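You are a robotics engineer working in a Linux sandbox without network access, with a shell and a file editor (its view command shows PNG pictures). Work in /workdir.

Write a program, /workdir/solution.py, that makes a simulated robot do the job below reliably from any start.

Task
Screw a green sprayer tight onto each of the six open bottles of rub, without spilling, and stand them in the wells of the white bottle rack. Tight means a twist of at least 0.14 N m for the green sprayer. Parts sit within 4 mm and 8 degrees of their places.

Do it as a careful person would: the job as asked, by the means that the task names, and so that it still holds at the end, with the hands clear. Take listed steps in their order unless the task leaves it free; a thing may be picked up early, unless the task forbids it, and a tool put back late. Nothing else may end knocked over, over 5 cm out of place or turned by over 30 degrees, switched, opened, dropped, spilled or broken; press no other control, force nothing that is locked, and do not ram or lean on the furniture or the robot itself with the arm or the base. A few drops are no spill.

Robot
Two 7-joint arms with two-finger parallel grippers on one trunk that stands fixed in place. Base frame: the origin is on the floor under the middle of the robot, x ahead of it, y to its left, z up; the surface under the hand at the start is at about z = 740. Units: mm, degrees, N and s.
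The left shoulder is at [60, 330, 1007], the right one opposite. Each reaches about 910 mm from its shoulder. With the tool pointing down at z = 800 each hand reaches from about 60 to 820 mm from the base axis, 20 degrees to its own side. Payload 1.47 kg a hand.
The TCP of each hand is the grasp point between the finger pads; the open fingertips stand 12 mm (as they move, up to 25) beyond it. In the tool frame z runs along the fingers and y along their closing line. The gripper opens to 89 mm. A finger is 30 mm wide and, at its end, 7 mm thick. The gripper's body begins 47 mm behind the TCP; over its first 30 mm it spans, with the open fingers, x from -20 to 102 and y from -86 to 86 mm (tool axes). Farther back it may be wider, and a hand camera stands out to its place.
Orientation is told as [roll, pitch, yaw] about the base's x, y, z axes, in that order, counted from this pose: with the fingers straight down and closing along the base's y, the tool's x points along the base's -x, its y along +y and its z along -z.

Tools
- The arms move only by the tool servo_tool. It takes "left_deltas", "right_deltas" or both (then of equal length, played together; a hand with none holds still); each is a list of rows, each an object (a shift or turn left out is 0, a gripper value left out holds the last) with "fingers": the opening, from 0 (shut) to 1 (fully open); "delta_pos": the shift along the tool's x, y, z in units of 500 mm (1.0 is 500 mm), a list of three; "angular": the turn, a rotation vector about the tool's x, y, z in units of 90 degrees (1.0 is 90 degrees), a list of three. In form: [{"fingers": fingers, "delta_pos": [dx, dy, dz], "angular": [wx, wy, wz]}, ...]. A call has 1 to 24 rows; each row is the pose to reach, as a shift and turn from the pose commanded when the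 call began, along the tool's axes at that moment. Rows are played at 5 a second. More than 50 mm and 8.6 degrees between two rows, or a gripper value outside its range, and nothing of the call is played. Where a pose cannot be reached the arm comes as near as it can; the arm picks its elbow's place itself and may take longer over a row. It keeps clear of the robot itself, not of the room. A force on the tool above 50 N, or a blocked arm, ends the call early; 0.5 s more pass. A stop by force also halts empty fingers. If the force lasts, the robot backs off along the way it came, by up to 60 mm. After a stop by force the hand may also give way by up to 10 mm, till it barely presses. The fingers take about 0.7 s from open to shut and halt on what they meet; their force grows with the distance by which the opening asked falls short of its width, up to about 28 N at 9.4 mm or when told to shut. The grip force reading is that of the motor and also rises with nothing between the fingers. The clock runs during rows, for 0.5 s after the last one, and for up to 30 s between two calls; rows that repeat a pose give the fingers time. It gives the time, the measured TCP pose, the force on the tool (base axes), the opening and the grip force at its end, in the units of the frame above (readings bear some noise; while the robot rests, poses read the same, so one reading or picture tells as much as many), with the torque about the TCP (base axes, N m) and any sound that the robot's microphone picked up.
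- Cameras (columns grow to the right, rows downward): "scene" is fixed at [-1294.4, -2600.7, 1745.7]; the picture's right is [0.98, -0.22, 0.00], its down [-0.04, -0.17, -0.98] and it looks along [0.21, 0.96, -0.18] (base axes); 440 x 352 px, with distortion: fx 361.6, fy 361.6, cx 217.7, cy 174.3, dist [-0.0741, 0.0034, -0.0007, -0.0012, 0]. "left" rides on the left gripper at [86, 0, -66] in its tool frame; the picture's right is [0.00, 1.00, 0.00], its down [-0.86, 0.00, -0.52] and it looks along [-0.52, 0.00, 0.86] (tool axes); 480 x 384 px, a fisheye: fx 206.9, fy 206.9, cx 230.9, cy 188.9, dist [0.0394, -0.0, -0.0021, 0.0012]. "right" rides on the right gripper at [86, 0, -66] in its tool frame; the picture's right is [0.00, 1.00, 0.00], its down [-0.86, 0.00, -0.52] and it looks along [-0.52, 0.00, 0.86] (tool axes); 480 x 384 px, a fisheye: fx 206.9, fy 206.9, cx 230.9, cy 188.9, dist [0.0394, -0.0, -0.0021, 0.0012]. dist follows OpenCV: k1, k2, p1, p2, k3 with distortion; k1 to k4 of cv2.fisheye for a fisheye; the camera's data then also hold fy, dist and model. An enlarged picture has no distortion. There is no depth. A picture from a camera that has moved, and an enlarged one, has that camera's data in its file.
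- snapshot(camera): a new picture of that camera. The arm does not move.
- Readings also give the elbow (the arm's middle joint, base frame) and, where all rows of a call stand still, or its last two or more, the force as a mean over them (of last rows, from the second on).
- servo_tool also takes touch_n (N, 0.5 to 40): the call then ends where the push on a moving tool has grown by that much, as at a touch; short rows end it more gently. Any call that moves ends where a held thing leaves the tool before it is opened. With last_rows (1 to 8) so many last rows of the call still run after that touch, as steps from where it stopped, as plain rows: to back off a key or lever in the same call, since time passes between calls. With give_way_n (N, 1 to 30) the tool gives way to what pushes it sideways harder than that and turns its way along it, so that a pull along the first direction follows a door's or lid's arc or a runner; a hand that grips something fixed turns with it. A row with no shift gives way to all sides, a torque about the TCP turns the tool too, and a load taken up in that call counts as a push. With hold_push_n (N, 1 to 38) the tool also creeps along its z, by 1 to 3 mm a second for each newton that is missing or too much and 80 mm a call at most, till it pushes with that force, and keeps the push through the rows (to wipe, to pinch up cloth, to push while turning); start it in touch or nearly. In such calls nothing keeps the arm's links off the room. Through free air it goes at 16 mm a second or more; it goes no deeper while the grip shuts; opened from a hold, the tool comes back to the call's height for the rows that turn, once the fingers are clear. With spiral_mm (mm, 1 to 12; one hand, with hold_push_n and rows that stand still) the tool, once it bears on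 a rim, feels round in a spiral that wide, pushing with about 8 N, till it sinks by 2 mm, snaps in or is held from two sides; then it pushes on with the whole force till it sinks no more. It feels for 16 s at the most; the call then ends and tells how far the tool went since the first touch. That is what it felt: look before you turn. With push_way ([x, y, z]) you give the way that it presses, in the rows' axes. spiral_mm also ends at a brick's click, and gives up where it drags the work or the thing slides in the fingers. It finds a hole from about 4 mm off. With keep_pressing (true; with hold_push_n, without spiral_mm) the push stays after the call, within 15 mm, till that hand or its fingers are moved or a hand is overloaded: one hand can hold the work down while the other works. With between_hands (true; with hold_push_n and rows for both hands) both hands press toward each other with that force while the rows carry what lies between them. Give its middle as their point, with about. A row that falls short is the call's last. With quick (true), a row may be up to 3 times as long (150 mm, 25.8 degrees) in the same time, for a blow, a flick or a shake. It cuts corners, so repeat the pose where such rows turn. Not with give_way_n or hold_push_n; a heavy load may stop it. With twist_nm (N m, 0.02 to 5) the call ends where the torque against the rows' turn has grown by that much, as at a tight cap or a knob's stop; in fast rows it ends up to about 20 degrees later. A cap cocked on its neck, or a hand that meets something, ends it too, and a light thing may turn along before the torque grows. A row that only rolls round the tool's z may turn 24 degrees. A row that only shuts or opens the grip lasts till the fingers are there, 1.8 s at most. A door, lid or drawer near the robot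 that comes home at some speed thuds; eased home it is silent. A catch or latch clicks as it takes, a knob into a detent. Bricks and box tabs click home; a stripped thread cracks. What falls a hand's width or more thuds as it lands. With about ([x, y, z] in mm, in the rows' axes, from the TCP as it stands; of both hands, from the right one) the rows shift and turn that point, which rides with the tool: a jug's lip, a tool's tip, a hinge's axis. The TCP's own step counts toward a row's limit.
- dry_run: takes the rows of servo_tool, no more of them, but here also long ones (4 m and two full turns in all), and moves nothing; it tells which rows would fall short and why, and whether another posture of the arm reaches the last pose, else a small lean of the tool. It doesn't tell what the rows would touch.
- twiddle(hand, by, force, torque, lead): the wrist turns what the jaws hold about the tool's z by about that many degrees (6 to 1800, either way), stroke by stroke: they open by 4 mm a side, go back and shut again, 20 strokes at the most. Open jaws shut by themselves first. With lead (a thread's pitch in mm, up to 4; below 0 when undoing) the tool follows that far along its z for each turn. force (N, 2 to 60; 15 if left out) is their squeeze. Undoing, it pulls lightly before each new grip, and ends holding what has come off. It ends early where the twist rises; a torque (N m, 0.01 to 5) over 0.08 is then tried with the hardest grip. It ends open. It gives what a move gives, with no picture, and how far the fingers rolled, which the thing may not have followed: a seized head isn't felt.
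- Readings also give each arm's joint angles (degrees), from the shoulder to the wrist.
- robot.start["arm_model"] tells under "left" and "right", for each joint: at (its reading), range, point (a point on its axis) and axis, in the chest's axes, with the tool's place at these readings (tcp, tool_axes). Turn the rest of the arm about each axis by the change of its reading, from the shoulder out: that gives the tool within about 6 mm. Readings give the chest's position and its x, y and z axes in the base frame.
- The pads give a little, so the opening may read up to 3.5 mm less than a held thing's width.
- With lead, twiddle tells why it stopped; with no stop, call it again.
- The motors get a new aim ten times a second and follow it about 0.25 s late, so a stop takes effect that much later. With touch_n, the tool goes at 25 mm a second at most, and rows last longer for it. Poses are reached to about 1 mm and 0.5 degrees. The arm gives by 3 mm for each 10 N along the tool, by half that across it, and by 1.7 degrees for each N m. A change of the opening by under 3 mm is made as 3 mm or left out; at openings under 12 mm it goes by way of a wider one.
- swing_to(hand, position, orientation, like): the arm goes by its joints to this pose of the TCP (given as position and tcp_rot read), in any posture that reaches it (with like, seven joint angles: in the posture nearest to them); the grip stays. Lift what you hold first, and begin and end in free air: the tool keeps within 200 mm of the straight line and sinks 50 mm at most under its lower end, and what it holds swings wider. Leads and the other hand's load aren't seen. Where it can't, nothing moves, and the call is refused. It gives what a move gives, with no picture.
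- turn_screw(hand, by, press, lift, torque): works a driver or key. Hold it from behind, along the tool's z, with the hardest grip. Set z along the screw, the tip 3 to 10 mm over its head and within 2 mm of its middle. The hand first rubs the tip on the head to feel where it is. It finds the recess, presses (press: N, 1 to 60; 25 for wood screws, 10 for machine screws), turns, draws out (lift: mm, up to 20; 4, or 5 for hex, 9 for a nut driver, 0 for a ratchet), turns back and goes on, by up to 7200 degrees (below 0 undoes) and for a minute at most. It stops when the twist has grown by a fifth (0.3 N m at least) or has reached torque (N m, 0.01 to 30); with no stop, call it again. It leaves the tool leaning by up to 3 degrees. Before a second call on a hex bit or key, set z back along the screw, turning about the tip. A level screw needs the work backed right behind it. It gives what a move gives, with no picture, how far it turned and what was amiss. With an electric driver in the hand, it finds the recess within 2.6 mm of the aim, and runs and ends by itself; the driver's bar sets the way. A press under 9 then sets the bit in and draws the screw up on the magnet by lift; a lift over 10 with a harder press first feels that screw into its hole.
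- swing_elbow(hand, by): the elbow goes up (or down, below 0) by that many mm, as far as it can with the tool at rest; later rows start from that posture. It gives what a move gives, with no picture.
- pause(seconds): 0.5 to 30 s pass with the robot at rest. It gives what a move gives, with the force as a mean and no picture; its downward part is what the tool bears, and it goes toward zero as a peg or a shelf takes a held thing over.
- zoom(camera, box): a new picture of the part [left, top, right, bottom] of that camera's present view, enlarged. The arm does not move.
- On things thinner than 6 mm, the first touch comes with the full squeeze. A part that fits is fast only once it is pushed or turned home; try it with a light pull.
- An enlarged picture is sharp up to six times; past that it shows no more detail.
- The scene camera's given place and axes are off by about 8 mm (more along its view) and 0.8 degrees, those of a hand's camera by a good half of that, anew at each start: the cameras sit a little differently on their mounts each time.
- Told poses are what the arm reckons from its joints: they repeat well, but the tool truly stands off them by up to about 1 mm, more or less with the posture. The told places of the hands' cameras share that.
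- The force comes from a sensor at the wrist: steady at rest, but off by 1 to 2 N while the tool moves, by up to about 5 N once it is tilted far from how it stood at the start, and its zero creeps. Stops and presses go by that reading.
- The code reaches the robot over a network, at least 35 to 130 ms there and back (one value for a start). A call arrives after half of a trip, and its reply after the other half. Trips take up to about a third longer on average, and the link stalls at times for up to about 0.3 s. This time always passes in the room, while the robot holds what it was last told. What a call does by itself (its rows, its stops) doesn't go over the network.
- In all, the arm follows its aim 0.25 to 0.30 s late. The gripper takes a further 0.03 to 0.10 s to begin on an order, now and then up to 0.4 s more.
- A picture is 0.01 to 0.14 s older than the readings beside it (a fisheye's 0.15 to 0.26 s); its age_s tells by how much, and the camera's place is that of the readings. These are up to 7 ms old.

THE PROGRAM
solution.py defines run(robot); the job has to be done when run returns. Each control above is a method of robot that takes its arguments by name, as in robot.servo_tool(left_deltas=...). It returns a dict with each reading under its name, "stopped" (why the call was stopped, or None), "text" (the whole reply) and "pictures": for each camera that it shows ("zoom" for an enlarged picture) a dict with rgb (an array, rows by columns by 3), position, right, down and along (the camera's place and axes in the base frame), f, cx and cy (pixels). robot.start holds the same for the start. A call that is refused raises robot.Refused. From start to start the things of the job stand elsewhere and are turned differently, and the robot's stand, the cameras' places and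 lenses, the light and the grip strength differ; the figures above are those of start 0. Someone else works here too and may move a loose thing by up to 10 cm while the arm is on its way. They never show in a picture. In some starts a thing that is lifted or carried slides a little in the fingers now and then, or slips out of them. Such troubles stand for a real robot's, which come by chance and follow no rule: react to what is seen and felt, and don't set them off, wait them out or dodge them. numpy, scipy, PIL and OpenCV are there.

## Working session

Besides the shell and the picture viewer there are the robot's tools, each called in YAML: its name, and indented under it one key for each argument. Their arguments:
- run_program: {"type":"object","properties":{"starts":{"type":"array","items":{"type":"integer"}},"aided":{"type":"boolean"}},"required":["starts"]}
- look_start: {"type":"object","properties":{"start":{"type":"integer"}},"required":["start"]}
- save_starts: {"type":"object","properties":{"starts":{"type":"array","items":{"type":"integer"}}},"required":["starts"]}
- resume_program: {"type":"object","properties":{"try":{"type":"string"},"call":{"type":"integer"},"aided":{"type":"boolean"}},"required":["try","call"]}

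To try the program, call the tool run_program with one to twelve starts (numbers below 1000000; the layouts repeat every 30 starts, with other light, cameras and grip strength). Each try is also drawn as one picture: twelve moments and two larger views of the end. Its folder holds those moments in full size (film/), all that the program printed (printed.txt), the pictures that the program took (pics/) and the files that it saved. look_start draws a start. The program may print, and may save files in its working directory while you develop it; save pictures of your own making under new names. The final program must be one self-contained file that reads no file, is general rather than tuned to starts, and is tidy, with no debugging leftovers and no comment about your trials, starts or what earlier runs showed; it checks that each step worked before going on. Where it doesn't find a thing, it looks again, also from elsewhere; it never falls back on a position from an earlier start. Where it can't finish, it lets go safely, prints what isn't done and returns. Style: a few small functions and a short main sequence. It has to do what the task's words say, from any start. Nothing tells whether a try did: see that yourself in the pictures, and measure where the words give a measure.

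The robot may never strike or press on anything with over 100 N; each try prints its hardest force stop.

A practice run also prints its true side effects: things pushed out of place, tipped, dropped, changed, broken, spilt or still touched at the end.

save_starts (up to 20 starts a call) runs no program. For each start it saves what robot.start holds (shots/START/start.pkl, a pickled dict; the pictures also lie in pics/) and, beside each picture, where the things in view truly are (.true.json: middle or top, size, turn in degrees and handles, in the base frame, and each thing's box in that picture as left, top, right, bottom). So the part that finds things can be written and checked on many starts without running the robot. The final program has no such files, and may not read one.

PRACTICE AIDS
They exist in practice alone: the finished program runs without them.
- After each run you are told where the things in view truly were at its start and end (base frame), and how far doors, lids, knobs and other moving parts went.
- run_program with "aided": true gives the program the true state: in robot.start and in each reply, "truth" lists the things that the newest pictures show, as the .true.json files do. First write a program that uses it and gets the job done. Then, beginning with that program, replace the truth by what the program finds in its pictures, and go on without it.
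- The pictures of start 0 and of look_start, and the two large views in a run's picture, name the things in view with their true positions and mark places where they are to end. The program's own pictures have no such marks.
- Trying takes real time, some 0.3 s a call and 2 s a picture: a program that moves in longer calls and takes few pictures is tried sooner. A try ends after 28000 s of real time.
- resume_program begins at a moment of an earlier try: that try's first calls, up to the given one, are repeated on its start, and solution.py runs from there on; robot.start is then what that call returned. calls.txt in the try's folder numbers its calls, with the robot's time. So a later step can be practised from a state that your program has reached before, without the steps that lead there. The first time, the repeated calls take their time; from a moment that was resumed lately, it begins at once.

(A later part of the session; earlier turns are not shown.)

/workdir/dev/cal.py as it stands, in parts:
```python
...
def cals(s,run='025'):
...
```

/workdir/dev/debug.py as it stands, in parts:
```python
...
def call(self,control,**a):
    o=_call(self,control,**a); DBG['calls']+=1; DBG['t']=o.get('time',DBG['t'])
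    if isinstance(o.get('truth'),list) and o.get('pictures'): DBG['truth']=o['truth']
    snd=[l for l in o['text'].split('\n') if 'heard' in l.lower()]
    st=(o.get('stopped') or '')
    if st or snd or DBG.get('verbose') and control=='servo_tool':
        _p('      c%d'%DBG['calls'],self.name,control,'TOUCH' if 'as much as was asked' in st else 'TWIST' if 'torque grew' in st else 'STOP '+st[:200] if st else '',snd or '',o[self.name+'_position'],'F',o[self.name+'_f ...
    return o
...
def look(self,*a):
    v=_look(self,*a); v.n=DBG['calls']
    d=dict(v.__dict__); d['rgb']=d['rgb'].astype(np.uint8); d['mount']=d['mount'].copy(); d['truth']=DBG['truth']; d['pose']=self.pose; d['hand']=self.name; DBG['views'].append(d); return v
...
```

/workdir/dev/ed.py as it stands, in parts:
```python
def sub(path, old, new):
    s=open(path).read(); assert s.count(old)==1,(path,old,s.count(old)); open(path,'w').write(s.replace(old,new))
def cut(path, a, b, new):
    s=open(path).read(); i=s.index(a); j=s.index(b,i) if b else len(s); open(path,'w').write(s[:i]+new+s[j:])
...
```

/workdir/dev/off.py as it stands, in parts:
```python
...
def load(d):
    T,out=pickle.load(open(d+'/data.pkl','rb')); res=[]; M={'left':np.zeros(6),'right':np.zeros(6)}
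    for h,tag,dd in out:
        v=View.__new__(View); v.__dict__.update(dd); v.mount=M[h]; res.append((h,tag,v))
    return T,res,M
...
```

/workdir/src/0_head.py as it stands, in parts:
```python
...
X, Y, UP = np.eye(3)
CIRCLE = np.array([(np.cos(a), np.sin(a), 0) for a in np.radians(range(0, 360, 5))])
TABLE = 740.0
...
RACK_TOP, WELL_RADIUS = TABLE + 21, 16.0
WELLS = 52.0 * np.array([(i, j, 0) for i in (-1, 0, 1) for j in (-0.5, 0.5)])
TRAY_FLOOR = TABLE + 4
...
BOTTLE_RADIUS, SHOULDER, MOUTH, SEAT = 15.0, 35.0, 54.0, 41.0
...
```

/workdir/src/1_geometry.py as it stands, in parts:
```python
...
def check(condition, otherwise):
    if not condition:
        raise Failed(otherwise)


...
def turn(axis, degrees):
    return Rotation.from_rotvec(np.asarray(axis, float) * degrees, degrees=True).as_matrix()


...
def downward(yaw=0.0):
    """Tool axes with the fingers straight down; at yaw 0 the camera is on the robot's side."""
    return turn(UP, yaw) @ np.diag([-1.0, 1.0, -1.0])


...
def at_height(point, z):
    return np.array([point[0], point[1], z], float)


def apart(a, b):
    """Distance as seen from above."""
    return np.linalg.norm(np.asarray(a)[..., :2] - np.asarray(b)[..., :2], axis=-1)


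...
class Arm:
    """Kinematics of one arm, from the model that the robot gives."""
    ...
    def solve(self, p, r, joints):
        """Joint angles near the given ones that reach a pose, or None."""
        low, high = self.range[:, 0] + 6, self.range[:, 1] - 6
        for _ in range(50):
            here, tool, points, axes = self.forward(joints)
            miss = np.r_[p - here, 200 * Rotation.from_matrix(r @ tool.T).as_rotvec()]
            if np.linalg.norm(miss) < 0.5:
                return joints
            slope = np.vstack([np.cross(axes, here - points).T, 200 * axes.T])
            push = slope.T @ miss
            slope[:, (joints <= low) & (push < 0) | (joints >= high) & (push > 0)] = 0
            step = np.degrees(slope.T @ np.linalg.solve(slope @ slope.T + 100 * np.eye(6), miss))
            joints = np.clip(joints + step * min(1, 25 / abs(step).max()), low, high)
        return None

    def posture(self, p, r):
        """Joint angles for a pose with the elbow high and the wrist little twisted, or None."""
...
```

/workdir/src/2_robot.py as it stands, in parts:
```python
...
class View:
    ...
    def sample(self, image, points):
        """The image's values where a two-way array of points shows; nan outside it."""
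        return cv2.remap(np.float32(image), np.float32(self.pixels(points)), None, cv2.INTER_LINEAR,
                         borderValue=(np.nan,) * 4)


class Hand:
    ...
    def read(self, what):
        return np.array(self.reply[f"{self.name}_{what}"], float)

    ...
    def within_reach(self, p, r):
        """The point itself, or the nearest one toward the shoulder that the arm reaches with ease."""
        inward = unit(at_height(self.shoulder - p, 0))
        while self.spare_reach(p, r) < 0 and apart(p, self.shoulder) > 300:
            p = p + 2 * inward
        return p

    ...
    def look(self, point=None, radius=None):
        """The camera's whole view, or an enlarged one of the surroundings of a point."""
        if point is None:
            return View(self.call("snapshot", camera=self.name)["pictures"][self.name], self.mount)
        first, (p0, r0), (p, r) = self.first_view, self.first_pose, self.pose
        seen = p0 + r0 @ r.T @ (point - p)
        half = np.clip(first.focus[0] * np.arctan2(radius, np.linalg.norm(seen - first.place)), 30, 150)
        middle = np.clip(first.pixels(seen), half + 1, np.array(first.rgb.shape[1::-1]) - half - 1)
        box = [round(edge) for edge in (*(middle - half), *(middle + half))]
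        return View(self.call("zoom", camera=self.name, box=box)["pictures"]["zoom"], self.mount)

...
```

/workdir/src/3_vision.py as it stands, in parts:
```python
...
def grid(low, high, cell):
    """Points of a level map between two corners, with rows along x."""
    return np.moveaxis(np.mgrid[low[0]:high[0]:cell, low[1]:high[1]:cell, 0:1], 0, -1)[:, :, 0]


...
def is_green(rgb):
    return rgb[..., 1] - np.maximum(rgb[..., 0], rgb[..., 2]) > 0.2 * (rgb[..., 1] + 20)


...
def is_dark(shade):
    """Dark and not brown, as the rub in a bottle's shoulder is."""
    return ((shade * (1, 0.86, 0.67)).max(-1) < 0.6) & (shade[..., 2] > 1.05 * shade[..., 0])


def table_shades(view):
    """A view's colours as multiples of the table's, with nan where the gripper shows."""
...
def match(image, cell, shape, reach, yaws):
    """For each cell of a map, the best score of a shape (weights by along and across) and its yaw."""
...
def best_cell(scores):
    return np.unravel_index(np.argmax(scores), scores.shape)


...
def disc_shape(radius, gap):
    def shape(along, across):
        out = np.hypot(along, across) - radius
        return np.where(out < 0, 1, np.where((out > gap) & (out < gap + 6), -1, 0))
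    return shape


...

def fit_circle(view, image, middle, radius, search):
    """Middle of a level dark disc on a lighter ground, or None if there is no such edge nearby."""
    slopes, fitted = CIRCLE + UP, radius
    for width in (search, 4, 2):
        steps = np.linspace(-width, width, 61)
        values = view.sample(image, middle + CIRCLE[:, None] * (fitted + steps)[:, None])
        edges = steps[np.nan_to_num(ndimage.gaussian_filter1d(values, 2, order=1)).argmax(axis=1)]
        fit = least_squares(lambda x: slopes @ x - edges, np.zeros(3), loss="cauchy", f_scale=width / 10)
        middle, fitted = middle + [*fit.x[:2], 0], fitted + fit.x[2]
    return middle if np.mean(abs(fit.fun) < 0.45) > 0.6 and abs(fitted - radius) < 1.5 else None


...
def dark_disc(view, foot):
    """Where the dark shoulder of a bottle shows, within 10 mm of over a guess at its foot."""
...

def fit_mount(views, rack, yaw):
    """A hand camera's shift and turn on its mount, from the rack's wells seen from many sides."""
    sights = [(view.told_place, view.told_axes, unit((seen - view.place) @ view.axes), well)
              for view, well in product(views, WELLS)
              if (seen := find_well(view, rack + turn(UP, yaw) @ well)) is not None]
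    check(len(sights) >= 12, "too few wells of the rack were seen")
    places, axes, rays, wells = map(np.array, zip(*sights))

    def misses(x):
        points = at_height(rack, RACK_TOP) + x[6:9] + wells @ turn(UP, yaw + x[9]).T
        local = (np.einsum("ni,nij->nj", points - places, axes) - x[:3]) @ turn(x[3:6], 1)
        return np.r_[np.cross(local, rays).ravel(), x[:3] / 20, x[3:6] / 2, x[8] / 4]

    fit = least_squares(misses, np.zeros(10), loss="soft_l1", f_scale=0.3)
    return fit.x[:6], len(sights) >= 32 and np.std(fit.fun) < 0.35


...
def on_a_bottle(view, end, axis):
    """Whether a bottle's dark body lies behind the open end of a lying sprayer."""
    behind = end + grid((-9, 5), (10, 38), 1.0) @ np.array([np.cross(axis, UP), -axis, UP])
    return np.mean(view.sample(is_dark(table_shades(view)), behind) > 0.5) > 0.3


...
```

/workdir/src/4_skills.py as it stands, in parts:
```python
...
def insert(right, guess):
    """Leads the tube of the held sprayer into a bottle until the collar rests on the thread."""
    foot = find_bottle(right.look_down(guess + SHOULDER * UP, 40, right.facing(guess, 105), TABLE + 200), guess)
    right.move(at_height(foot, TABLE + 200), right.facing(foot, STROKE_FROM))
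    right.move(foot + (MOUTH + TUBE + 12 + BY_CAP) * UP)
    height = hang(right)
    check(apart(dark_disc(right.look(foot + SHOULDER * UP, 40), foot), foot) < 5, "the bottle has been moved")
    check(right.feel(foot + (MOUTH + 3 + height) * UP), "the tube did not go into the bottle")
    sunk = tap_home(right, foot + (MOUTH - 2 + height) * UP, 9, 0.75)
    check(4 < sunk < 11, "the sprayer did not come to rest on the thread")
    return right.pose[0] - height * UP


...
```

```bash
cd /workdir; cat dev/debug.py dev/ed.py dev/off.py dev/cal.py dev/surv.py; ls dev runs
```

```text
# ---- development logging
import pickle, functools, traceback, time as _time
np.set_printoptions(precision=1,suppress=True,linewidth=200)
DBG=dict(truth=[],t=0,views=[],calls=0,t0=_time.time(),last={},log=open('log.txt','w'))
def _p(*a): print(*a,file=DBG['log'],flush=True)
def _f(x):
    if isinstance(x,np.ndarray): return (str(np.round(x,3).tolist()) if x.ndim==1 and abs(x).max()<=1.001 else str(x)) if x.ndim==1 else 'M'
    if isinstance(x,(tuple,list)): return '('+','.join(_f(k) for k in x[:8])+')'
    if isinstance(x,(float,np.floating)): return '%.2f'%x
    if isinstance(x,Hand): return x.name
    if isinstance(x,View): return 'v%d'%getattr(x,'n',-1)
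    if isinstance(x,Scene): return 'Scene(rack %s b%s lying %s up %s)'%(x.rack[:2],[k[:2].astype(int).tolist() for k in x.bottles],[k.astype(int).tolist() for k in x.lying],[k[:2].astype(int).tolist() for k in x.upright])
    return str(x)[:40]
def _near(p,name):
    c=[t for t in DBG['truth'] if name in t['name'] and 'holder' not in t['name']]
    if not c: return ''
    t=min(c,key=lambda t:apart(t['centre'],p)+.2*abs(t['centre'][2]-p[2])); return ' | true %s tilt %s'%(t['centre'],t.get('tilt'))
_call=Hand.call
def call(self,control,**a):
    o=_call(self,control,**a); DBG['calls']+=1; DBG['t']=o.get('time',DBG['t'])
    if isinstance(o.get('truth'),list) and o.get('pictures'): DBG['truth']=o['truth']
    snd=[l for l in o['text'].split('\n') if 'heard' in l.lower()]
    st=(o.get('stopped') or '')
    if st or snd or DBG.get('verbose') and control=='servo_tool':
        _p('      c%d'%DBG['calls'],self.name,control,'TOUCH' if 'as much as was asked' in st else 'TWIST' if 'torque grew' in st else 'STOP '+st[:200] if st else '',snd or '',o[self.name+'_position'],'F',o[self.name+'_ft_force'],'M',o[self.name+'_moment'],'op',o[self.name+'_opening'],'g',o[self.name+'_grip_force'],'rot',o[self.name+'_tcp_rot'])
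    return o
Hand.call=call
_look=Hand.look
def look(self,*a):
    v=_look(self,*a); v.n=DBG['calls']
    d=dict(v.__dict__); d['rgb']=d['rgb'].astype(np.uint8); d['mount']=d['mount'].copy(); d['truth']=DBG['truth']; d['pose']=self.pose; d['hand']=self.name; DBG['views'].append(d); return v
Hand.look=look
def _wrap(name,truth=None,args=False,verbose=False):
    f=globals()[name]
    @functools.wraps(f)
    def g(*a,**k):
        c0=DBG['calls']; old=DBG.get('verbose'); DBG['verbose']=verbose or old
        try: r=f(*a,**k)
        except Failed as e:
            _p('  !! c%d-%d t%d %s%s failed: %s'%(c0,DBG['calls'],DBG['t'],name,_f([x for x in a if not isinstance(x,Scene)]),e)); raise
        finally: DBG['verbose']=old
        p=r[0] if isinstance(r,tuple) else r
        _p('  c%d-%d t%d r%d %s%s -> %s%s'%(c0,DBG['calls'],DBG['t'],_time.time()-DBG['t0'],name,_f([x for x in a if not isinstance(x,Scene)]) if args else '',_f(a[2] if name=='survey' else r),_near(p,truth) if truth and p is not None else '')); return r
    globals()[name]=g
for _n in ('survey','calibrate','best_grasp','put_down','hang','in_hand','insert','clamp','take_upright','tap_home','present','back_off','dark_disc','on_a_bottle'):
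    if _n in globals(): _wrap(_n)
_wrap('pick_up',args=True); _wrap('stand_in_well',args=True); _wrap('fit_sprayer','green'); _wrap('find_bottle','bottle of'); _wrap('tighten'); _wrap('run_down',verbose=VERBOSE)
_run=run
def run(robot):
    try: _run(robot)
    except Exception: traceback.print_exc(limit=-3,file=__import__('sys').stdout)
    finally: pickle.dump(DBG['views'],open('views.pkl','wb')); print('real %d s'%(_time.time()-DBG['t0']))
def sub(path, old, new):
    s=open(path).read(); assert s.count(old)==1,(path,old,s.count(old)); open(path,'w').write(s.replace(old,new))
def cut(path, a, b, new):
    s=open(path).read(); i=s.index(a); j=s.index(b,i) if b else len(s); open(path,'w').write(s[:i]+new+s[j:])
H,G,R,V,S,M=['/workdir/src/'+n for n in ('0_head.py','1_geometry.py','2_robot.py','3_vision.py','4_skills.py','5_main.py')]
import glob,pickle,sys,time
for f in sorted(glob.glob('/workdir/src/*.py')): exec(compile(open(f).read(),f,'exec'))
np.set_printoptions(precision=2,suppress=True,linewidth=200)
def load(d):
    T,out=pickle.load(open(d+'/data.pkl','rb')); res=[]; M={'left':np.zeros(6),'right':np.zeros(6)}
    for h,tag,dd in out:
        v=View.__new__(View); v.__dict__.update(dd); v.mount=M[h]; res.append((h,tag,v))
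    return T,res,M
def get(T,n): return [np.array(t['centre']) for t in T if t['name'].startswith(n)]
def tile(ims,cols,out='pics/m.png',sc=1):
    ims=[np.nan_to_num(np.asarray(i,np.float32)) for i in ims]
    ims=[np.dstack([i]*3) if i.ndim==2 else i[...,::-1] for i in ims]
    h=max(i.shape[0] for i in ims); w=max(i.shape[1] for i in ims); res=[]
    for i in ims:
        c=np.zeros((h,w,3),np.uint8); c[:i.shape[0],:i.shape[1]]=np.clip(i,0,255); res.append(c)
    while len(res)%cols: res.append(res[0]*0)
    im=np.vstack([np.hstack(res[i:i+cols]) for i in range(0,len(res),cols)])
    cv2.imwrite(out,cv2.resize(im,None,fx=sc,fy=sc,interpolation=cv2.INTER_AREA if sc<1 else cv2.INTER_CUBIC))
def views(d):
    out={}
    for dd in pickle.load(open(f'runs/{d}/views.pkl','rb')):
        v=View.__new__(View); v.__dict__.update(dd); v.rgb=v.rgb.astype(np.float32); out[v.n]=v
    return out
def overlay(v,e,ax):
    im=v.rgb.copy(); px=np.indices(im.shape[:2]).reshape(2,-1).T[:,::-1]
    dd=outside_sprayer(v,px,np.array(e,float),frame(np.array(ax,float),np.array([1,.3,.2]))).reshape(im.shape[:2]); im[abs(dd)<.6]=(255,0,0); return im
exec(open('dev/off.py').read())
import re
def cals(s,run='025'):
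    V=views('%s_start%d'%(run,s)); T=[t for v in V.values() for t in v.truth if 'rack' in t['name']][0]; out=[]
    for l in open('runs/%s_start%d/log.txt'%(run,s)):
        if 'calibrate' in l:
            a,b=map(int,re.search(r'c(\d+)-(\d+)',l).groups()); vs=[V[k] for k in V if a<k<=b]; m=np.zeros(6)
            for v in vs: v.mount=m
            out.append((vs,m,at_height(T['centre'],RACK_TOP),T['yaw'],'!!' not in l))
    return out
exec(open('dev/off.py').read())
import re
def surveys(d):
    V=views(d); out=[]
    for l in open('runs/%s/log.txt'%d):
        if ' survey' in l:
            a,b=map(int,re.search(r'c(\d+)-(\d+)',l).groups()); vs=[V[k] for k in V if a<k<=b]
            last={v.hand:v.mount for v in V.values()}
            for v in vs: v.mount=last[v.hand]
            if len(vs)==8: out.append(vs)
    return out
def truths(vs,name):
    T=[]
    for v in vs:
        for t in v.truth:
            if name in t['name'] and all(np.linalg.norm(np.subtract(t['centre'],u['centre']))>4 for u in T): T.append(t)
    return T
dev:
cal.py
d1.py
debug.py
e1.py
e2.py
e3.py
e4.py
e5.py
ed.py
kin.py
lib.py
mount3.py
mounts.pkl
off.py
refit.py
surv.py
x1.py
x2.py
x3.py
x4.py
x5.py

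runs:
003_start0
004_start0
005_start0
006_start0
007_start0
008_start3
009_start3
010_start3
011_start3
012_start3
013_start0
013_start2
013_start23
013_start4
014_start1
014_start4
015_start18
015_start23
015_start25
015_start7
016_start3
017_start3
018_start3
019_start3
020_start3
021_start3
022_start3
023_start3
024_start3
025_start31
025_start32
025_start34
025_start37
025_start39
025_start40
025_start47
025_start48
025_start53
025_start55
025_start56
025_start58
```

```bash
cd /workdir; cp -r src src_ctx3
python3 - <<'E'
exec(open('dev/ed.py').read())
sub(V,"    return np.mean(view.sample(is_dark(table_shades(view)), behind) > 0.5) > 0.3","    return bool(np.mean(view.sample(is_dark(table_shades(view)), behind) > 0.5) > 0.3)")
sub(R,'''        """The camera's whole view, or an enlarged one of the surroundings of a point."""
''','''        """The camera's whole view, or an enlarged one of the surroundings of a point, once the arm rests."""
        self.reply = self.call("pause", seconds=0.6)
''')
cut(V,"def fit_circle(","def fit_mount(",'''def dark_disc(view, image, guess, radius, search):
    """The middle of the level dark disc that shows best near a guess, or None."""
    near = grid(guess - search - 25, guess + search + 25, 1.0) + guess[2] * UP
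    darkness = -np.log(np.nan_to_num(view.sample(image, near), nan=100) + 5)
    scores, _ = match(darkness, 1, disc_shape(radius - 1, 2), 22, [0])
    cell = best_cell(np.where(apart(near, guess) < search, scores, -np.inf))
    return near[cell] if scores[cell] > 0.2 else None


def fit_circle(view, image, guess, radius, search):
    """The exact middle of a level dark disc near a guess, or None if no edge of that radius shows."""
    middle, slopes, fitted = dark_disc(view, image, guess, radius, search), CIRCLE + UP, radius
    if middle is None:
        return None
    for width in (6, 4, 2):
        steps = np.linspace(-width, width, 61)
        values = view.sample(image, middle + CIRCLE[:, None] * (fitted + steps)[:, None])
        edges = steps[np.nan_to_num(ndimage.gaussian_filter1d(values, 2, order=1)).argmax(axis=1)]
        fit = least_squares(lambda x: slopes @ x - edges, np.zeros(3), loss="cauchy", f_scale=width / 10)
        middle, fitted = middle + [*fit.x[:2], 0], fitted + fit.x[2]
    return middle if np.mean(abs(fit.fun) < 0.45) > 0.6 and abs(fitted - radius) < 1.5 else None


def find_well(view, guess):
    return fit_circle(view, view.rgb.min(axis=2), at_height(guess, RACK_TOP), WELL_RADIUS, 20)


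def find_bottle(view, guess):
    """The foot of an open bottle, in the tray or on the table, seen from straight above."""
    middle = fit_circle(view, view.rgb.max(axis=2), guess + SHOULDER * UP, BOTTLE_RADIUS, 10)
    check(middle is not None, "the bottle is not where it was seen")
    check(not is_green(view.sample(view.rgb, middle[None, None])).any(), "the bottle is not open")
    ground = view.sample(view.rgb, at_height(middle, TABLE) + 22 * CIRCLE[None])
    return at_height(middle, TABLE if np.mean(ground[..., 0] > 1.2 * ground[..., 2]) > 0.7 else TRAY_FLOOR)


''')
sub(S,'''    check(apart(dark_disc(right.look(foot + SHOULDER * UP, 40), foot), foot) < 5, "the bottle has been moved")
''','''    view = right.look(foot + SHOULDER * UP, 40)
    there = dark_disc(view, view.rgb.max(axis=2), foot + SHOULDER * UP, BOTTLE_RADIUS, 10)
    check(there is not None and apart(there, foot) < 5, "the bottle has been moved")
''')
sub(G,"joints = np.clip(joints + step * min(1, 25 / abs(step).max()), low, high)","joints = np.clip(joints + step * 25 / max(25, *abs(step)), low, high)")
E
cat > /tmp/t.py <<'E'
exec(open('dev/cal.py').read())
for s in (31,32,34,37,39,40,47,48,53,55,56,58):
    try: C=cals(s)
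    except Exception as e: print(s,'err',e); continue
    for vs,m,rack,yaw,ok in C[:3]:
        if not vs: continue
        rack=rack+(3,-3,0)
        sc=[]
        for it in range(2):
            n=sum(find_well(v,rack+turn(UP,yaw)@w) is not None for v in vs for w in WELLS)
            try: m[:],good=fit_mount(vs,rack,yaw)
            except Failed as e: good=str(e)
            sc.append((n,good))
        print(s,vs[0].hand,len(vs),ok,sc,m)
E
python3 /tmp/t.py
```

```text
31 left 7 True [(42, np.True_), (42, np.True_)] [ 2.88  1.34 -7.33 -0.08 -0.22 -0.19]
31 right 7 True [(42, np.True_), (42, np.True_)] [ 2.05 -0.52 -3.78  0.09 -0.27 -0.29]
32 left 7 True [(42, np.True_), (42, np.True_)] [ 0.04  4.68 -3.4   0.13 -0.06 -0.46]
32 right 7 True [(42, np.True_), (42, np.True_)] [ 0.9   2.86  2.86 -0.03  0.02  0.29]
34 left 7 True [(42, np.True_), (42, np.True_)] [-2.23 -3.89  4.88  0.01 -0.07 -0.18]
34 right 7 True [(42, np.True_), (42, np.True_)] [ 0.21  2.24  6.42 -0.35  0.07 -0.55]
37 left 7 True [(42, np.True_), (42, np.True_)] [-0.6  -0.42  8.96 -0.57  0.02  0.36]
37 right 7 False [(42, np.False_), (42, np.False_)] [ 4.31 -1.44 -1.46  0.17 -0.12 -0.47]
37 right 7 True [(42, np.True_), (42, np.True_)] [ 3.04 -3.45 -2.15 -0.42 -0.02  0.15]
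39 left 7 False [(42, np.False_), (42, np.False_)] [-1.56  3.38  1.59  0.07  0.54 -0.08]
39 left 7 True [(42, np.True_), (42, np.True_)] [-1.22  3.88  0.55  0.    0.48 -0.5 ]
39 right 7 True [(42, np.True_), (42, np.True_)] [ 0.3  -0.23  1.82 -0.13  0.07  0.01]
40 left 7 False [(42, np.False_), (42, np.False_)] [ 2.13 -1.63  3.83 -0.06  0.23  0.46]
40 left 7 False [(42, np.False_), (42, np.False_)] [ 2.62  0.2   3.45  0.21  0.2  -0.14]
40 left 7 True [(42, np.True_), (42, np.True_)] [ 2.79 -2.1   3.49 -0.19  0.04  0.66]
47 left 7 True [(42, np.True_), (42, np.True_)] [ 3.3   3.84 -0.08 -0.23 -0.11 -0.72]
47 right 4 False [(24, False), (24, False)] [-3.95  0.7  -1.15 -0.44 -0.4   0.23]
47 right 4 False [(24, False), (24, False)] [ 2.75 -1.46  0.17 -0.78 -1.65 -0.27]
48 left 7 False [(42, np.True_), (42, np.True_)] [-3.56  5.96  9.82 -0.4  -0.32  0.3 ]
48 left 7 False [(42, np.True_), (42, np.True_)] [-5.68  6.27  8.83 -0.53  0.21  0.03]
48 left 7 False [(42, np.True_), (42, np.True_)] [-4.93  5.76  8.57 -0.67 -0.    0.01]
53 left 7 True [(42, np.True_), (42, np.True_)] [ 0.4   1.22  2.09 -0.36  0.15  0.39]
53 right 7 False [(42, np.False_), (42, np.False_)] [ 2.47 -0.57  2.67 -0.1  -0.03 -0.2 ]
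53 right 7 True [(42, np.True_), (42, np.True_)] [ 1.1  -1.37  1.86 -0.34  0.33 -0.42]
55 left 7 True [(42, np.True_), (42, np.True_)] [ 2.35  2.68 -8.38  0.08 -0.22  0.26]
55 right 7 True [(42, np.True_), (42, np.True_)] [-7.   -2.82 -2.88 -0.56 -0.02 -0.58]
56 left 7 False [(42, np.False_), (42, np.False_)] [ 1.03 -1.53  3.01 -0.44  0.37  0.14]
56 left 7 True [(42, np.True_), (42, np.True_)] [ 1.64 -0.68  3.5  -0.16  0.17  0.  ]
56 right 4 False [(24, False), (24, False)] [ 3.07 -1.86 -3.7  -0.17 -0.7   0.55]
58 left 7 True [(42, np.True_), (42, np.True_)] [ 8.06  2.35 -4.16 -0.21 -0.48  0.14]
58 right 4 False [(24, False), (24, False)] [ 1.23 -2.52  5.42 -0.18  0.19 -0.52]
58 right 4 False [(24, False), (24, False)] [ 1.48 -1.03  3.47  0.12 -0.1   0.63]
```

```bash
cd /workdir; cat summ.py; python3 summ.py | head -80; ls shots | tr '\n' ' '
```

```text
import json,pickle,numpy as np
for s in range(30):
    d=pickle.load(open(f'shots/{s}/start.pkl','rb'))
    things={}
    for c in ['left','right','scene']:
        for t in json.load(open(f'shots/{s}/pics/000_{c}.true.json'))['things']:
            things[(t['name'],tuple(t['centre']))]=t
    print('==',s,d['left_position'],d['right_position'],d['left_tcp_rot'],d['chest position'])
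    names={}
    for k,t in things.items(): names.setdefault(t['name'],[]).append(t)
    for n,l in names.items():
        print('  ',n,l[0].get('size'),l[0].get('foot_top_z'),[(*map(int,t['centre']),int(t.get('yaw',0)))+((t['tilt'],) if t.get('tilt') else ()) for t in l])
== 0 [422.5, 188.8, 1077.4] [380.7, -93.3, 1083.3] [0.0, 0.0, 0.0] [-0.0, -0.1, 1007.0]
   white bottle rack [162.0, 110.0, 21.0] [740.0, 761.0] [(519, 9, 750, 179)]
   open bottle of rub [30.0, 30.0, 54.0] [744.0, 798.0] [(336, -173, 771, -36), (396, -166, 771, 11), (455, -159, 771, 58), (329, -116, 771, 105), (389, -109, 771, 152), (448, -102, 771, -161)]
   green sprayer [20.0, 20.0, 72.0] [736.0, 768.0] [(361, 208, 752, -143, 97), (415, 66, 752, 146, 97), (366, 241, 752, -146, 97), (574, 218, 752, 92, 97), (332, 156, 752, -133, 97), (437, 168, 752, -62, 97)]
   pink sprayer holder [148.0, 94.0, 48.0] [740.0, 788.0] [(490, 255, 764, -99)]
   small blue tray [125.0, 190.0, 14.0] [740.0, 754.0] [(392, -138, 747, -83)]
   capping leaflet [420.0, 193.0, 265.0] [740.0, 1005.0] [(748, 34, 873, -100)]
== 1 [431.2, 167.7, 1074.9] [459.1, -212.6, 997.0] [0.0, 0.0, 0.1] [-0.2, 0.0, 1007.0]
   white bottle rack [162.0, 110.0, 21.0] [740.0, 761.0] [(474, 54, 750, 1)]
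   open bottle of rub [30.0, 30.0, 54.0] [744.0, 798.0] [(533, -238, 771, -44), (593, -239, 771, 3), (653, -240, 771, 50), (535, -180, 771, 97), (595, -181, 771, 144), (655, -182, 771, -169)]
   green sprayer [20.0, 20.0, 72.0] [735.0, 768.0] [(752, 61, 752, 96, 97), (625, 7, 752, -100, 97), (534, 291, 752, -11, 97), (698, 65, 752, -59, 97), (525, 212, 752, -140, 97), (573, -66, 752, -135, 97)]
   small blue tray [125.0, 190.0, 14.0] [740.0, 754.0] [(594, -210, 747, -91)]
   pink sprayer holder [148.0, 94.0, 48.0] [740.0, 788.0] [(655, 195, 764, -90)]
== 2 [439.7, 145.0, 1030.5] [405.1, -224.3, 1067.5] [-0.1, 0.0, 0.1] [-0.1, 0.0, 1007.1]
   white bottle rack [162.0, 110.0, 21.0] [740.0, 761.0] [(515, -28, 750, 17)]
   open bottle of rub [30.0, 30.0, 54.0] [744.0, 798.0] [(466, -296, 771, -38), (526, -291, 771, 9), (585, -286, 771, 56), (461, -238, 771, 103), (521, -233, 771, 150), (581, -228, 771, -163)]
   green sprayer [20.0, 20.0, 72.0] [735.0, 768.0] [(563, 161, 752, -91, 97), (671, 272, 752, 130, 97), (532, 250, 752, -126, 97), (688, 25, 752, -65, 97), (493, 105, 752, -152, 97), (595, -176, 752, 86, 97)]
   pink sprayer holder [148.0, 94.0, 48.0] [740.0, 788.0] [(651, 151, 764, -94)]
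   small blue tray [125.0, 190.0, 14.0] [740.0, 754.0] [(523, -262, 747, -85)]
== 3 [490.2, 212.2, 983.3] [398.1, -235.3, 1073.7] [0.0, 0.0, 0.1] [-0.1, -0.0, 1006.9]
   white bottle rack [162.0, 110.0, 21.0] [740.0, 761.0] [(530, 43, 750, -89)]
   open bottle of rub [30.0, 30.0, 54.0] [744.0, 798.0] [(441, -167, 771, -46), (501, -170, 771, 1), (561, -173, 771, 48), (444, -109, 771, 95), (504, -112, 771, 142), (564, -115, 771, -171)]
   green sprayer [20.0, 20.0, 72.0] [734.0, 770.0] [(472, 274, 752, 102, 97), (423, 139, 752, 163, 97), (434, 2, 752, 51, 97), (663, 329, 752, 74, 97), (564, 362, 752, -139, 97), (646, 48, 752, 31, 97)]
   pink sprayer holder [148.0, 94.0, 48.0] [740.0, 788.0] [(555, 245, 764, -90)]
   small blue tray [125.0, 190.0, 14.0] [740.0, 754.0] [(502, -141, 747, -93)]
   capping leaflet [420.0, 193.0, 265.0] [740.0, 1005.0] [(784, 24, 873, -82)]
== 4 [436.0, 155.0, 1023.3] [412.2, -210.3, 1050.4] [0.0, 0.0, 0.0] [0.1, 0.0, 1007.1]
   white bottle rack [162.0, 110.0, 21.0] [740.0, 761.0] [(517, 54, 750, -93)]
   open bottle of rub [30.0, 30.0, 54.0] [744.0, 798.0] [(453, -173, 771, -42), (513, -172, 771, 5), (573, -171, 771, 52), (452, -115, 771, 99), (512, -114, 771, 146), (572, -113, 771, -167)]
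   green sprayer [20.0, 20.0, 72.0] [735.0, 768.0] [(413, 230, 752, -23, 97), (384, 102, 752, 71, 97), (587, 63, 758, 6, 108), (457, 268, 752, 90, 97), (418, 267, 752, 145, 97), (377, 25, 752, 167, 97)]
   pink sprayer holder [148.0, 94.0, 48.0] [740.0, 788.0] [(555, 245, 764, -90)]
   small blue tray [125.0, 190.0, 14.0] [740.0, 754.0] [(512, -143, 747, -89)]
   capping leaflet [420.0, 193.0, 265.0] [740.0, 1005.0] [(786, 31, 873, -87)]
== 5 [551.1, 343.6, 1015.2] [446.0, -123.2, 1023.2] [0.0, 0.0, 0.0] [-0.1, -0.1, 1006.8]
   white bottle rack [162.0, 110.0, 21.0] [740.0, 761.0] [(377, 107, 750, -179)]
   open bottle of rub [30.0, 30.0, 54.0] [744.0, 798.0] [(447, -143, 771, -35), (507, -135, 771, 12), (566, -127, 771, 59), (439, -86, 771, 106), (499, -77, 771, 153), (558, -69, 771, -160)]
   green sprayer [20.0, 20.0, 72.0] [737.0, 768.0] [(639, 67, 752, -67, 97), (642, 419, 752, -153, 97), (410, 205, 752, -65, 97), (534, 14, 752, -172, 97), (513, 443, 752, -164, 97), (482, 279, 752, 41, 97)]
   pink sprayer holder [148.0, 94.0, 48.0] [740.0, 788.0] [(568, 303, 764, -91)]
   small blue tray [125.0, 190.0, 14.0] [740.0, 754.0] [(503, -106, 747, -82)]
   steel ram [45.0, 45.0, 30.0] [740.0, 769.0] [(710, 535, 755, -90)]
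== 6 [475.1, 244.4, 983.8] [372.6, -119.9, 1075.0] [0.0, -0.1, 0.1] [0.0, 0.1, 1007.0]
   white bottle rack [162.0, 110.0, 21.0] [740.0, 761.0] [(394, 158, 750, -86)]
   open bottle of rub [30.0, 30.0, 54.0] [744.0, 798.0] [(463, -149, 771, -39), (523, -145, 771, 8), (582, -140, 771, 55), (459, -91, 771, 102), (518, -87, 771, 149), (578, -82, 771, -164)]
   green sprayer [20.0, 20.0, 72.0] [737.0, 767.0] [(627, 54, 752, 122, 97), (358, 24, 752, -143, 97), (400, 6, 752, -95, 97), (445, 295, 752, 162, 97), (537, -21, 752, 18, 97), (483, 363, 752, 20, 97)]
   pink sprayer holder [148.0, 94.0, 48.0] [740.0, 788.0] [(555, 245, 764, -90)]
   small blue tray [125.0, 190.0, 14.0] [740.0, 754.0] [(521, -116, 747, -86)]
   capping leaflet [420.0, 193.0, 265.0] [740.0, 1005.0] [(800, 106, 873, -99)]
== 7 [429.6, 172.0, 1025.5] [505.9, -276.2, 981.4] [0.0, 0.0, 0.1] [0.0, -0.0, 1006.9]
   white bottle rack [162.0, 110.0, 21.0] [740.0, 761.0] [(486, 11, 750, -86)]
   open bottle of rub [30.0, 30.0, 54.0] [744.0, 798.0] [(397, -213, 771, -35), (456, -205, 771, 12), (515, -196, 771, 59), (388, -156, 771, 106), (447, -147, 771, 153), (507, -139, 771, -160)]
   green sprayer [20.0, 20.0, 72.0] [736.0, 768.0] [(387, 54, 752, 17, 97), (354, -33, 752, 146, 97), (608, 307, 752, -153, 97), (320, 62, 752, 169, 97), (375, 177, 752, -59, 97), (293, -78, 752, -147, 97)]
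   pink sprayer holder [148.0, 94.0, 48.0] [740.0, 788.0] [(505, 195, 764, -90)]
   small blue tray [125.0, 190.0, 14.0] [740.0, 754.0] [(452, -176, 747, -82)]
   teal face cloth None None [(658, -475, 765, 0)]
== 8 [354.9, 165.3, 1091.8] [476.1, -269.4, 990.2] [0.0, 0.1, 0.0] [0.1, 0.1, 1007.0]
   white bottle rack [162.0, 110.0, 21.0] [740.0, 761.0] [(351, 145, 750, -126)]
   open bottle of rub [30.0, 30.0, 54.0] [744.0, 798.0] [(321, -233, 771, -22), (377, -212, 771, 25), (433, -191, 771, 72), (300, -179, 771, 119), (356, -158, 771, 166), (412, -137, 771, -147)]
   green sprayer [20.0, 20.0, 72.0] [736.0, 768.0] [(530, 53, 752, -173, 97), (432, 309, 752, 105, 97), (552, -27, 752, -126, 97), (466, 55, 752, -10, 97), (398, -11, 752, -69, 97), (586, -95, 752, 62, 97)]
   small blue tray [125.0, 190.0, 14.0] [740.0, 754.0] [(366, -185, 747, -69)]
   pink sprayer holder [148.0, 94.0, 48.0] [740.0, 788.0] [(505, 195, 764, -90)]
   teal face cloth None None [(658, -475, 765, 0)]
== 9 [434.0, 245.4, 1001.8] [455.2, -86.0, 986.7] [0.0, 0.0, 0.1] [-0.0, -0.0, 1007.0]
   white bottle rack [162.0, 110.0, 21.0] [740.0, 761.0] [(585, 94, 750, -79)]
   open bottle of rub [30.0, 30.0, 54.0] [744.0, 798.0] [(500, -137, 771, -35), (560, -128, 771, 12), (619, -120, 771, 59), (492, -80, 771, 106), (551, -71, 771, 153), (611, -62, 771, -160)]
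   green sprayer [20.0, 20.0, 72.0] [737.0, 767.0] [(704, 409, 752, -165, 97), (459, 195, 752, 168, 97), (523, 418, 752, 137, 97), (558, 249, 752, -133, 97), (679, 130, 752, -153, 97), (405, 78, 752, 105, 97)]
   small blue tray [125.0, 190.0, 14.0] [740.0, 754.0] [(555, -100, 747, -82)]
   pink sprayer holder [148.0, 94.0, 48.0] [740.0, 788.0] [(618, 281, 764, -82)]
== 10 [493.3, 446.1, 1055.7] [461.0, -47.3, 1009.9] [0.0, -0.1, 0.0] [-0.2, 0.0, 1007.1]
   white bottle rack [162.0, 110.0, 21.0] [740.0, 761.0] [(421, 142, 750, -21)]
   open bottle of rub [30.0, 30.0, 54.0] [744.0, 798.0] [(401, -55, 771, -52), (461, -64, 771, -5), (520, -73, 771, 42), (410, 3, 771, 89), (470, -7, 771, 136), (529, -16, 771, -177)]
   green sprayer [20.0, 20.0, 72.0] [735.0, 768.0] [(456, 304, 752, 79, 97), (637, 126, 752, 1, 97), (574, 139, 752, 84, 97), (708, 472, 752, -63, 97), (538, 91, 752, 102, 97), (585, 480, 752, -131, 97)]
   small blue tray [125.0, 190.0, 14.0] [740.0, 754.0] [(465, -35, 747, -99)]
   pink sprayer holder [148.0, 94.0, 48.0] [740.0, 788.0] [(605, 345, 764, -90)]
   drip pan [98.0, 119.0, 20.0] [740.0, 760.0] [(639, 635, 750, -90)]
== 11 [451.1, 105.8, 1043.0] [439.3, -278.1, 1006.7] [-0.1, 0.0, 0.2] [0.0, -0.0, 1007.0]
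   white bottle rack [162.0, 110.0, 21.0] [740.0, 761.0] [(491, -12, 750, -98)]
   open bottle of rub [30.0, 30.0, 54.0] [744.0, 798.0] [(360, -230, 771, -41), (420, -227, 771, 6), (480, -225, 771, 53), (358, -172, 771, 100), (418, -169, 771, 147), (478, -167, 771, -166)]
   green sprayer [20.0, 20.0, 72.0] [737.0, 768.0] [(623, 278, 752, 168, 97), (308, 0, 752, 98, 97), (319, 122, 752, -79, 97), (551, 172, 752, -174, 97), (371, -44, 752, -167, 97), (316, 35, 752, 148, 97)]
   small blue tray [125.0, 190.0, 14.0] [740.0, 754.0] [(419, -198, 747, -88)]
   pink sprayer holder [148.0, 94.0, 48.0] [740.0, 788.0] [(473, 188, 764, -87)]
0 1 10 11 12 13 14 15 16 17 18 19 2 20 21 22 23 24 25 26 27 28 29 3 4 5 6 7 8 9 
```

```bash
cd /workdir; cat > dev/lay.py <<'E'
exec(open('dev/off.py').read())
import json
def layout(s):
    d=pickle.load(open(f'shots/{s}/start.pkl','rb')); things={}
    for c in ['left','right','scene']:
        for t in json.load(open(f'shots/{s}/pics/000_{c}.true.json'))['things']: things[(t['name'],tuple(t['centre']))]=t
    return d,list(things.values())
class Fake(Hand):
    def __init__(s,start,name):
        s.name,s.reply=name,dict(start); s.arm=Arm(start,name); s.shoulder=s.arm.points[1]; s.side=np.sign(s.shoulder[1]); s.aim=s.pose; s.mount=np.zeros(6)
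E
cat > /tmp/t.py <<'E'
exec(open('dev/lay.py').read())
for s in range(30):
    d,T=layout(s); rack=[t for t in T if 'rack' in t['name']][0]; c=at_height(rack['centre'],RACK_TOP)
    line='%d rack %s '%(s,c[:2])
    for n in ('left','right'):
        h=Fake(d,n); res=[]
        for yaw, lean in ((0, 0 * X), (-90, 0 * X), (180, 25 * X), (180, 0 * X), (180, -25 * X),(90, 0 * X), (90, -25 * Y)):
            r=turn(lean,1)@downward(yaw*h.side); p=h.within_reach(at_height(c,TABLE+190),r)
            q=h.arm.posture(p,r); res.append('%d%s'%(apart(p,c),'' if q is not None else 'X'))
        line+=' '+n+' '+' '.join(res)
    print(line, ' far well %d'%max(apart(c+WELLS@turn(UP,rack['yaw']).T,h.shoulder)))
E
python3 /tmp/t.py
```

```text
0 rack [519.   9.]  left 0 0 0 0 0 0 0 right 0 0 0 0 0 0 0  far well 627
1 rack [474.  54.]  left 0 0 0 0 0 0 0 right 0 0 0 0 0 0 0  far well 621
2 rack [515. -28.]  left 0 0 0 0 0 0 0 right 0 0 0 0 0 0 0  far well 603
3 rack [530.  43.]  left 0 0 0 0 0 0 0 right 0 0 0 0 0 0 0  far well 652
4 rack [517.  54.]  left 0 0 0 0 0 0 0 right 0 0 0 0 0 0 0  far well 651
5 rack [377. 107.]  left 0 0 0 0 0 0 0 right 0 0 0 0 0 0 0  far well 592
6 rack [394. 158.]  left 0 0 0 0 0 0 0 right 0 0 0 0 0 0 0  far well 648
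7 rack [486.  11.]  left 0 0 0 0 0 0 0 right 0 0 0 0 0 0 0  far well 597
8 rack [351. 145.]  left 0 0 0 0 0 0 0 right 0 0 0 0 0 0 0  far well 611
9 rack [585.  94.]  left 0 0 0 0 0 0 0 right 0 0 0 0 59 0 0  far well 722
10 rack [421. 142.]  left 0 0 0 0 0 0 0 right 0 0 0 0 0 0 0  far well 635
11 rack [491. -12.]  left 0 0 0 0 0 0 0 right 0 0 0 0 0 0 0  far well 590
12 rack [487.  34.]  left 0 0 0 0 0 0 0 right 0 0 0 0 0 0 0  far well 614
13 rack [490.   0.]  left 0 0 0 0 0 0 0 right 0 0 0 0 0 0 0  far well 594
14 rack [490. 155.]  left 0 0 0 0 0 0 0 right 0 0 0 0 45 0 0  far well 704
15 rack [530. -19.]  left 0 0 0 0 0 0 0 right 0 0 0 0 0 0 0  far well 616
16 rack [534. -15.]  left 0 0 0 0 0 0 0 right 0 0 0 0 0 0 0  far well 621
17 rack [554. 132.]  left 0 0 0 0 0 0 0 right 0 0 0 0 67 0 0  far well 727
18 rack [437. -60.]  left 0 0 0 0 0 0 0 right 0 0 0 0 0 0 0  far well 518
19 rack [527.  17.]  left 0 0 0 0 0 0 0 right 0 0 0 0 0 0 0  far well 639
20 rack [370.  17.]  left 0 0 0 0 0 0 0 right 0 0 0 0 0 0 0  far well 519
21 rack [399. -41.]  left 0 0 0 0 0 0 0 right 0 0 0 0 0 0 0  far well 502
22 rack [627.   2.]  left 0 0 28 0 0 0 0 right 0 0 0 0 31 0 0  far well 691
23 rack [633. 113.]  left 0 0 0 0 0 0 0 right 45 45 0 45 107 45 0  far well 779
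24 rack [517.  65.]  left 0 0 0 0 0 0 0 right 0 0 0 0 0 0 0  far well 657
25 rack [628.  39.]  left 0 0 7 0 0 0 0 right 0 0 0 0 55 0 0  far well 729
26 rack [517. 144.]  left 0 0 0 0 0 0 0 right 0 0 0 0 52 0 0  far well 714
27 rack [550.  87.]  left 0 0 0 0 0 0 0 right 0 0 0 0 32 0 0  far well 697
28 rack [439. 224.]  left 0 0 0 0 0 0 0 right 0 0 0 0 75 0 0  far well 721
29 rack [531.   4.]  left 0 0 0 0 0 0 0 right 0 0 0 0 0 0 0  far well 632
```

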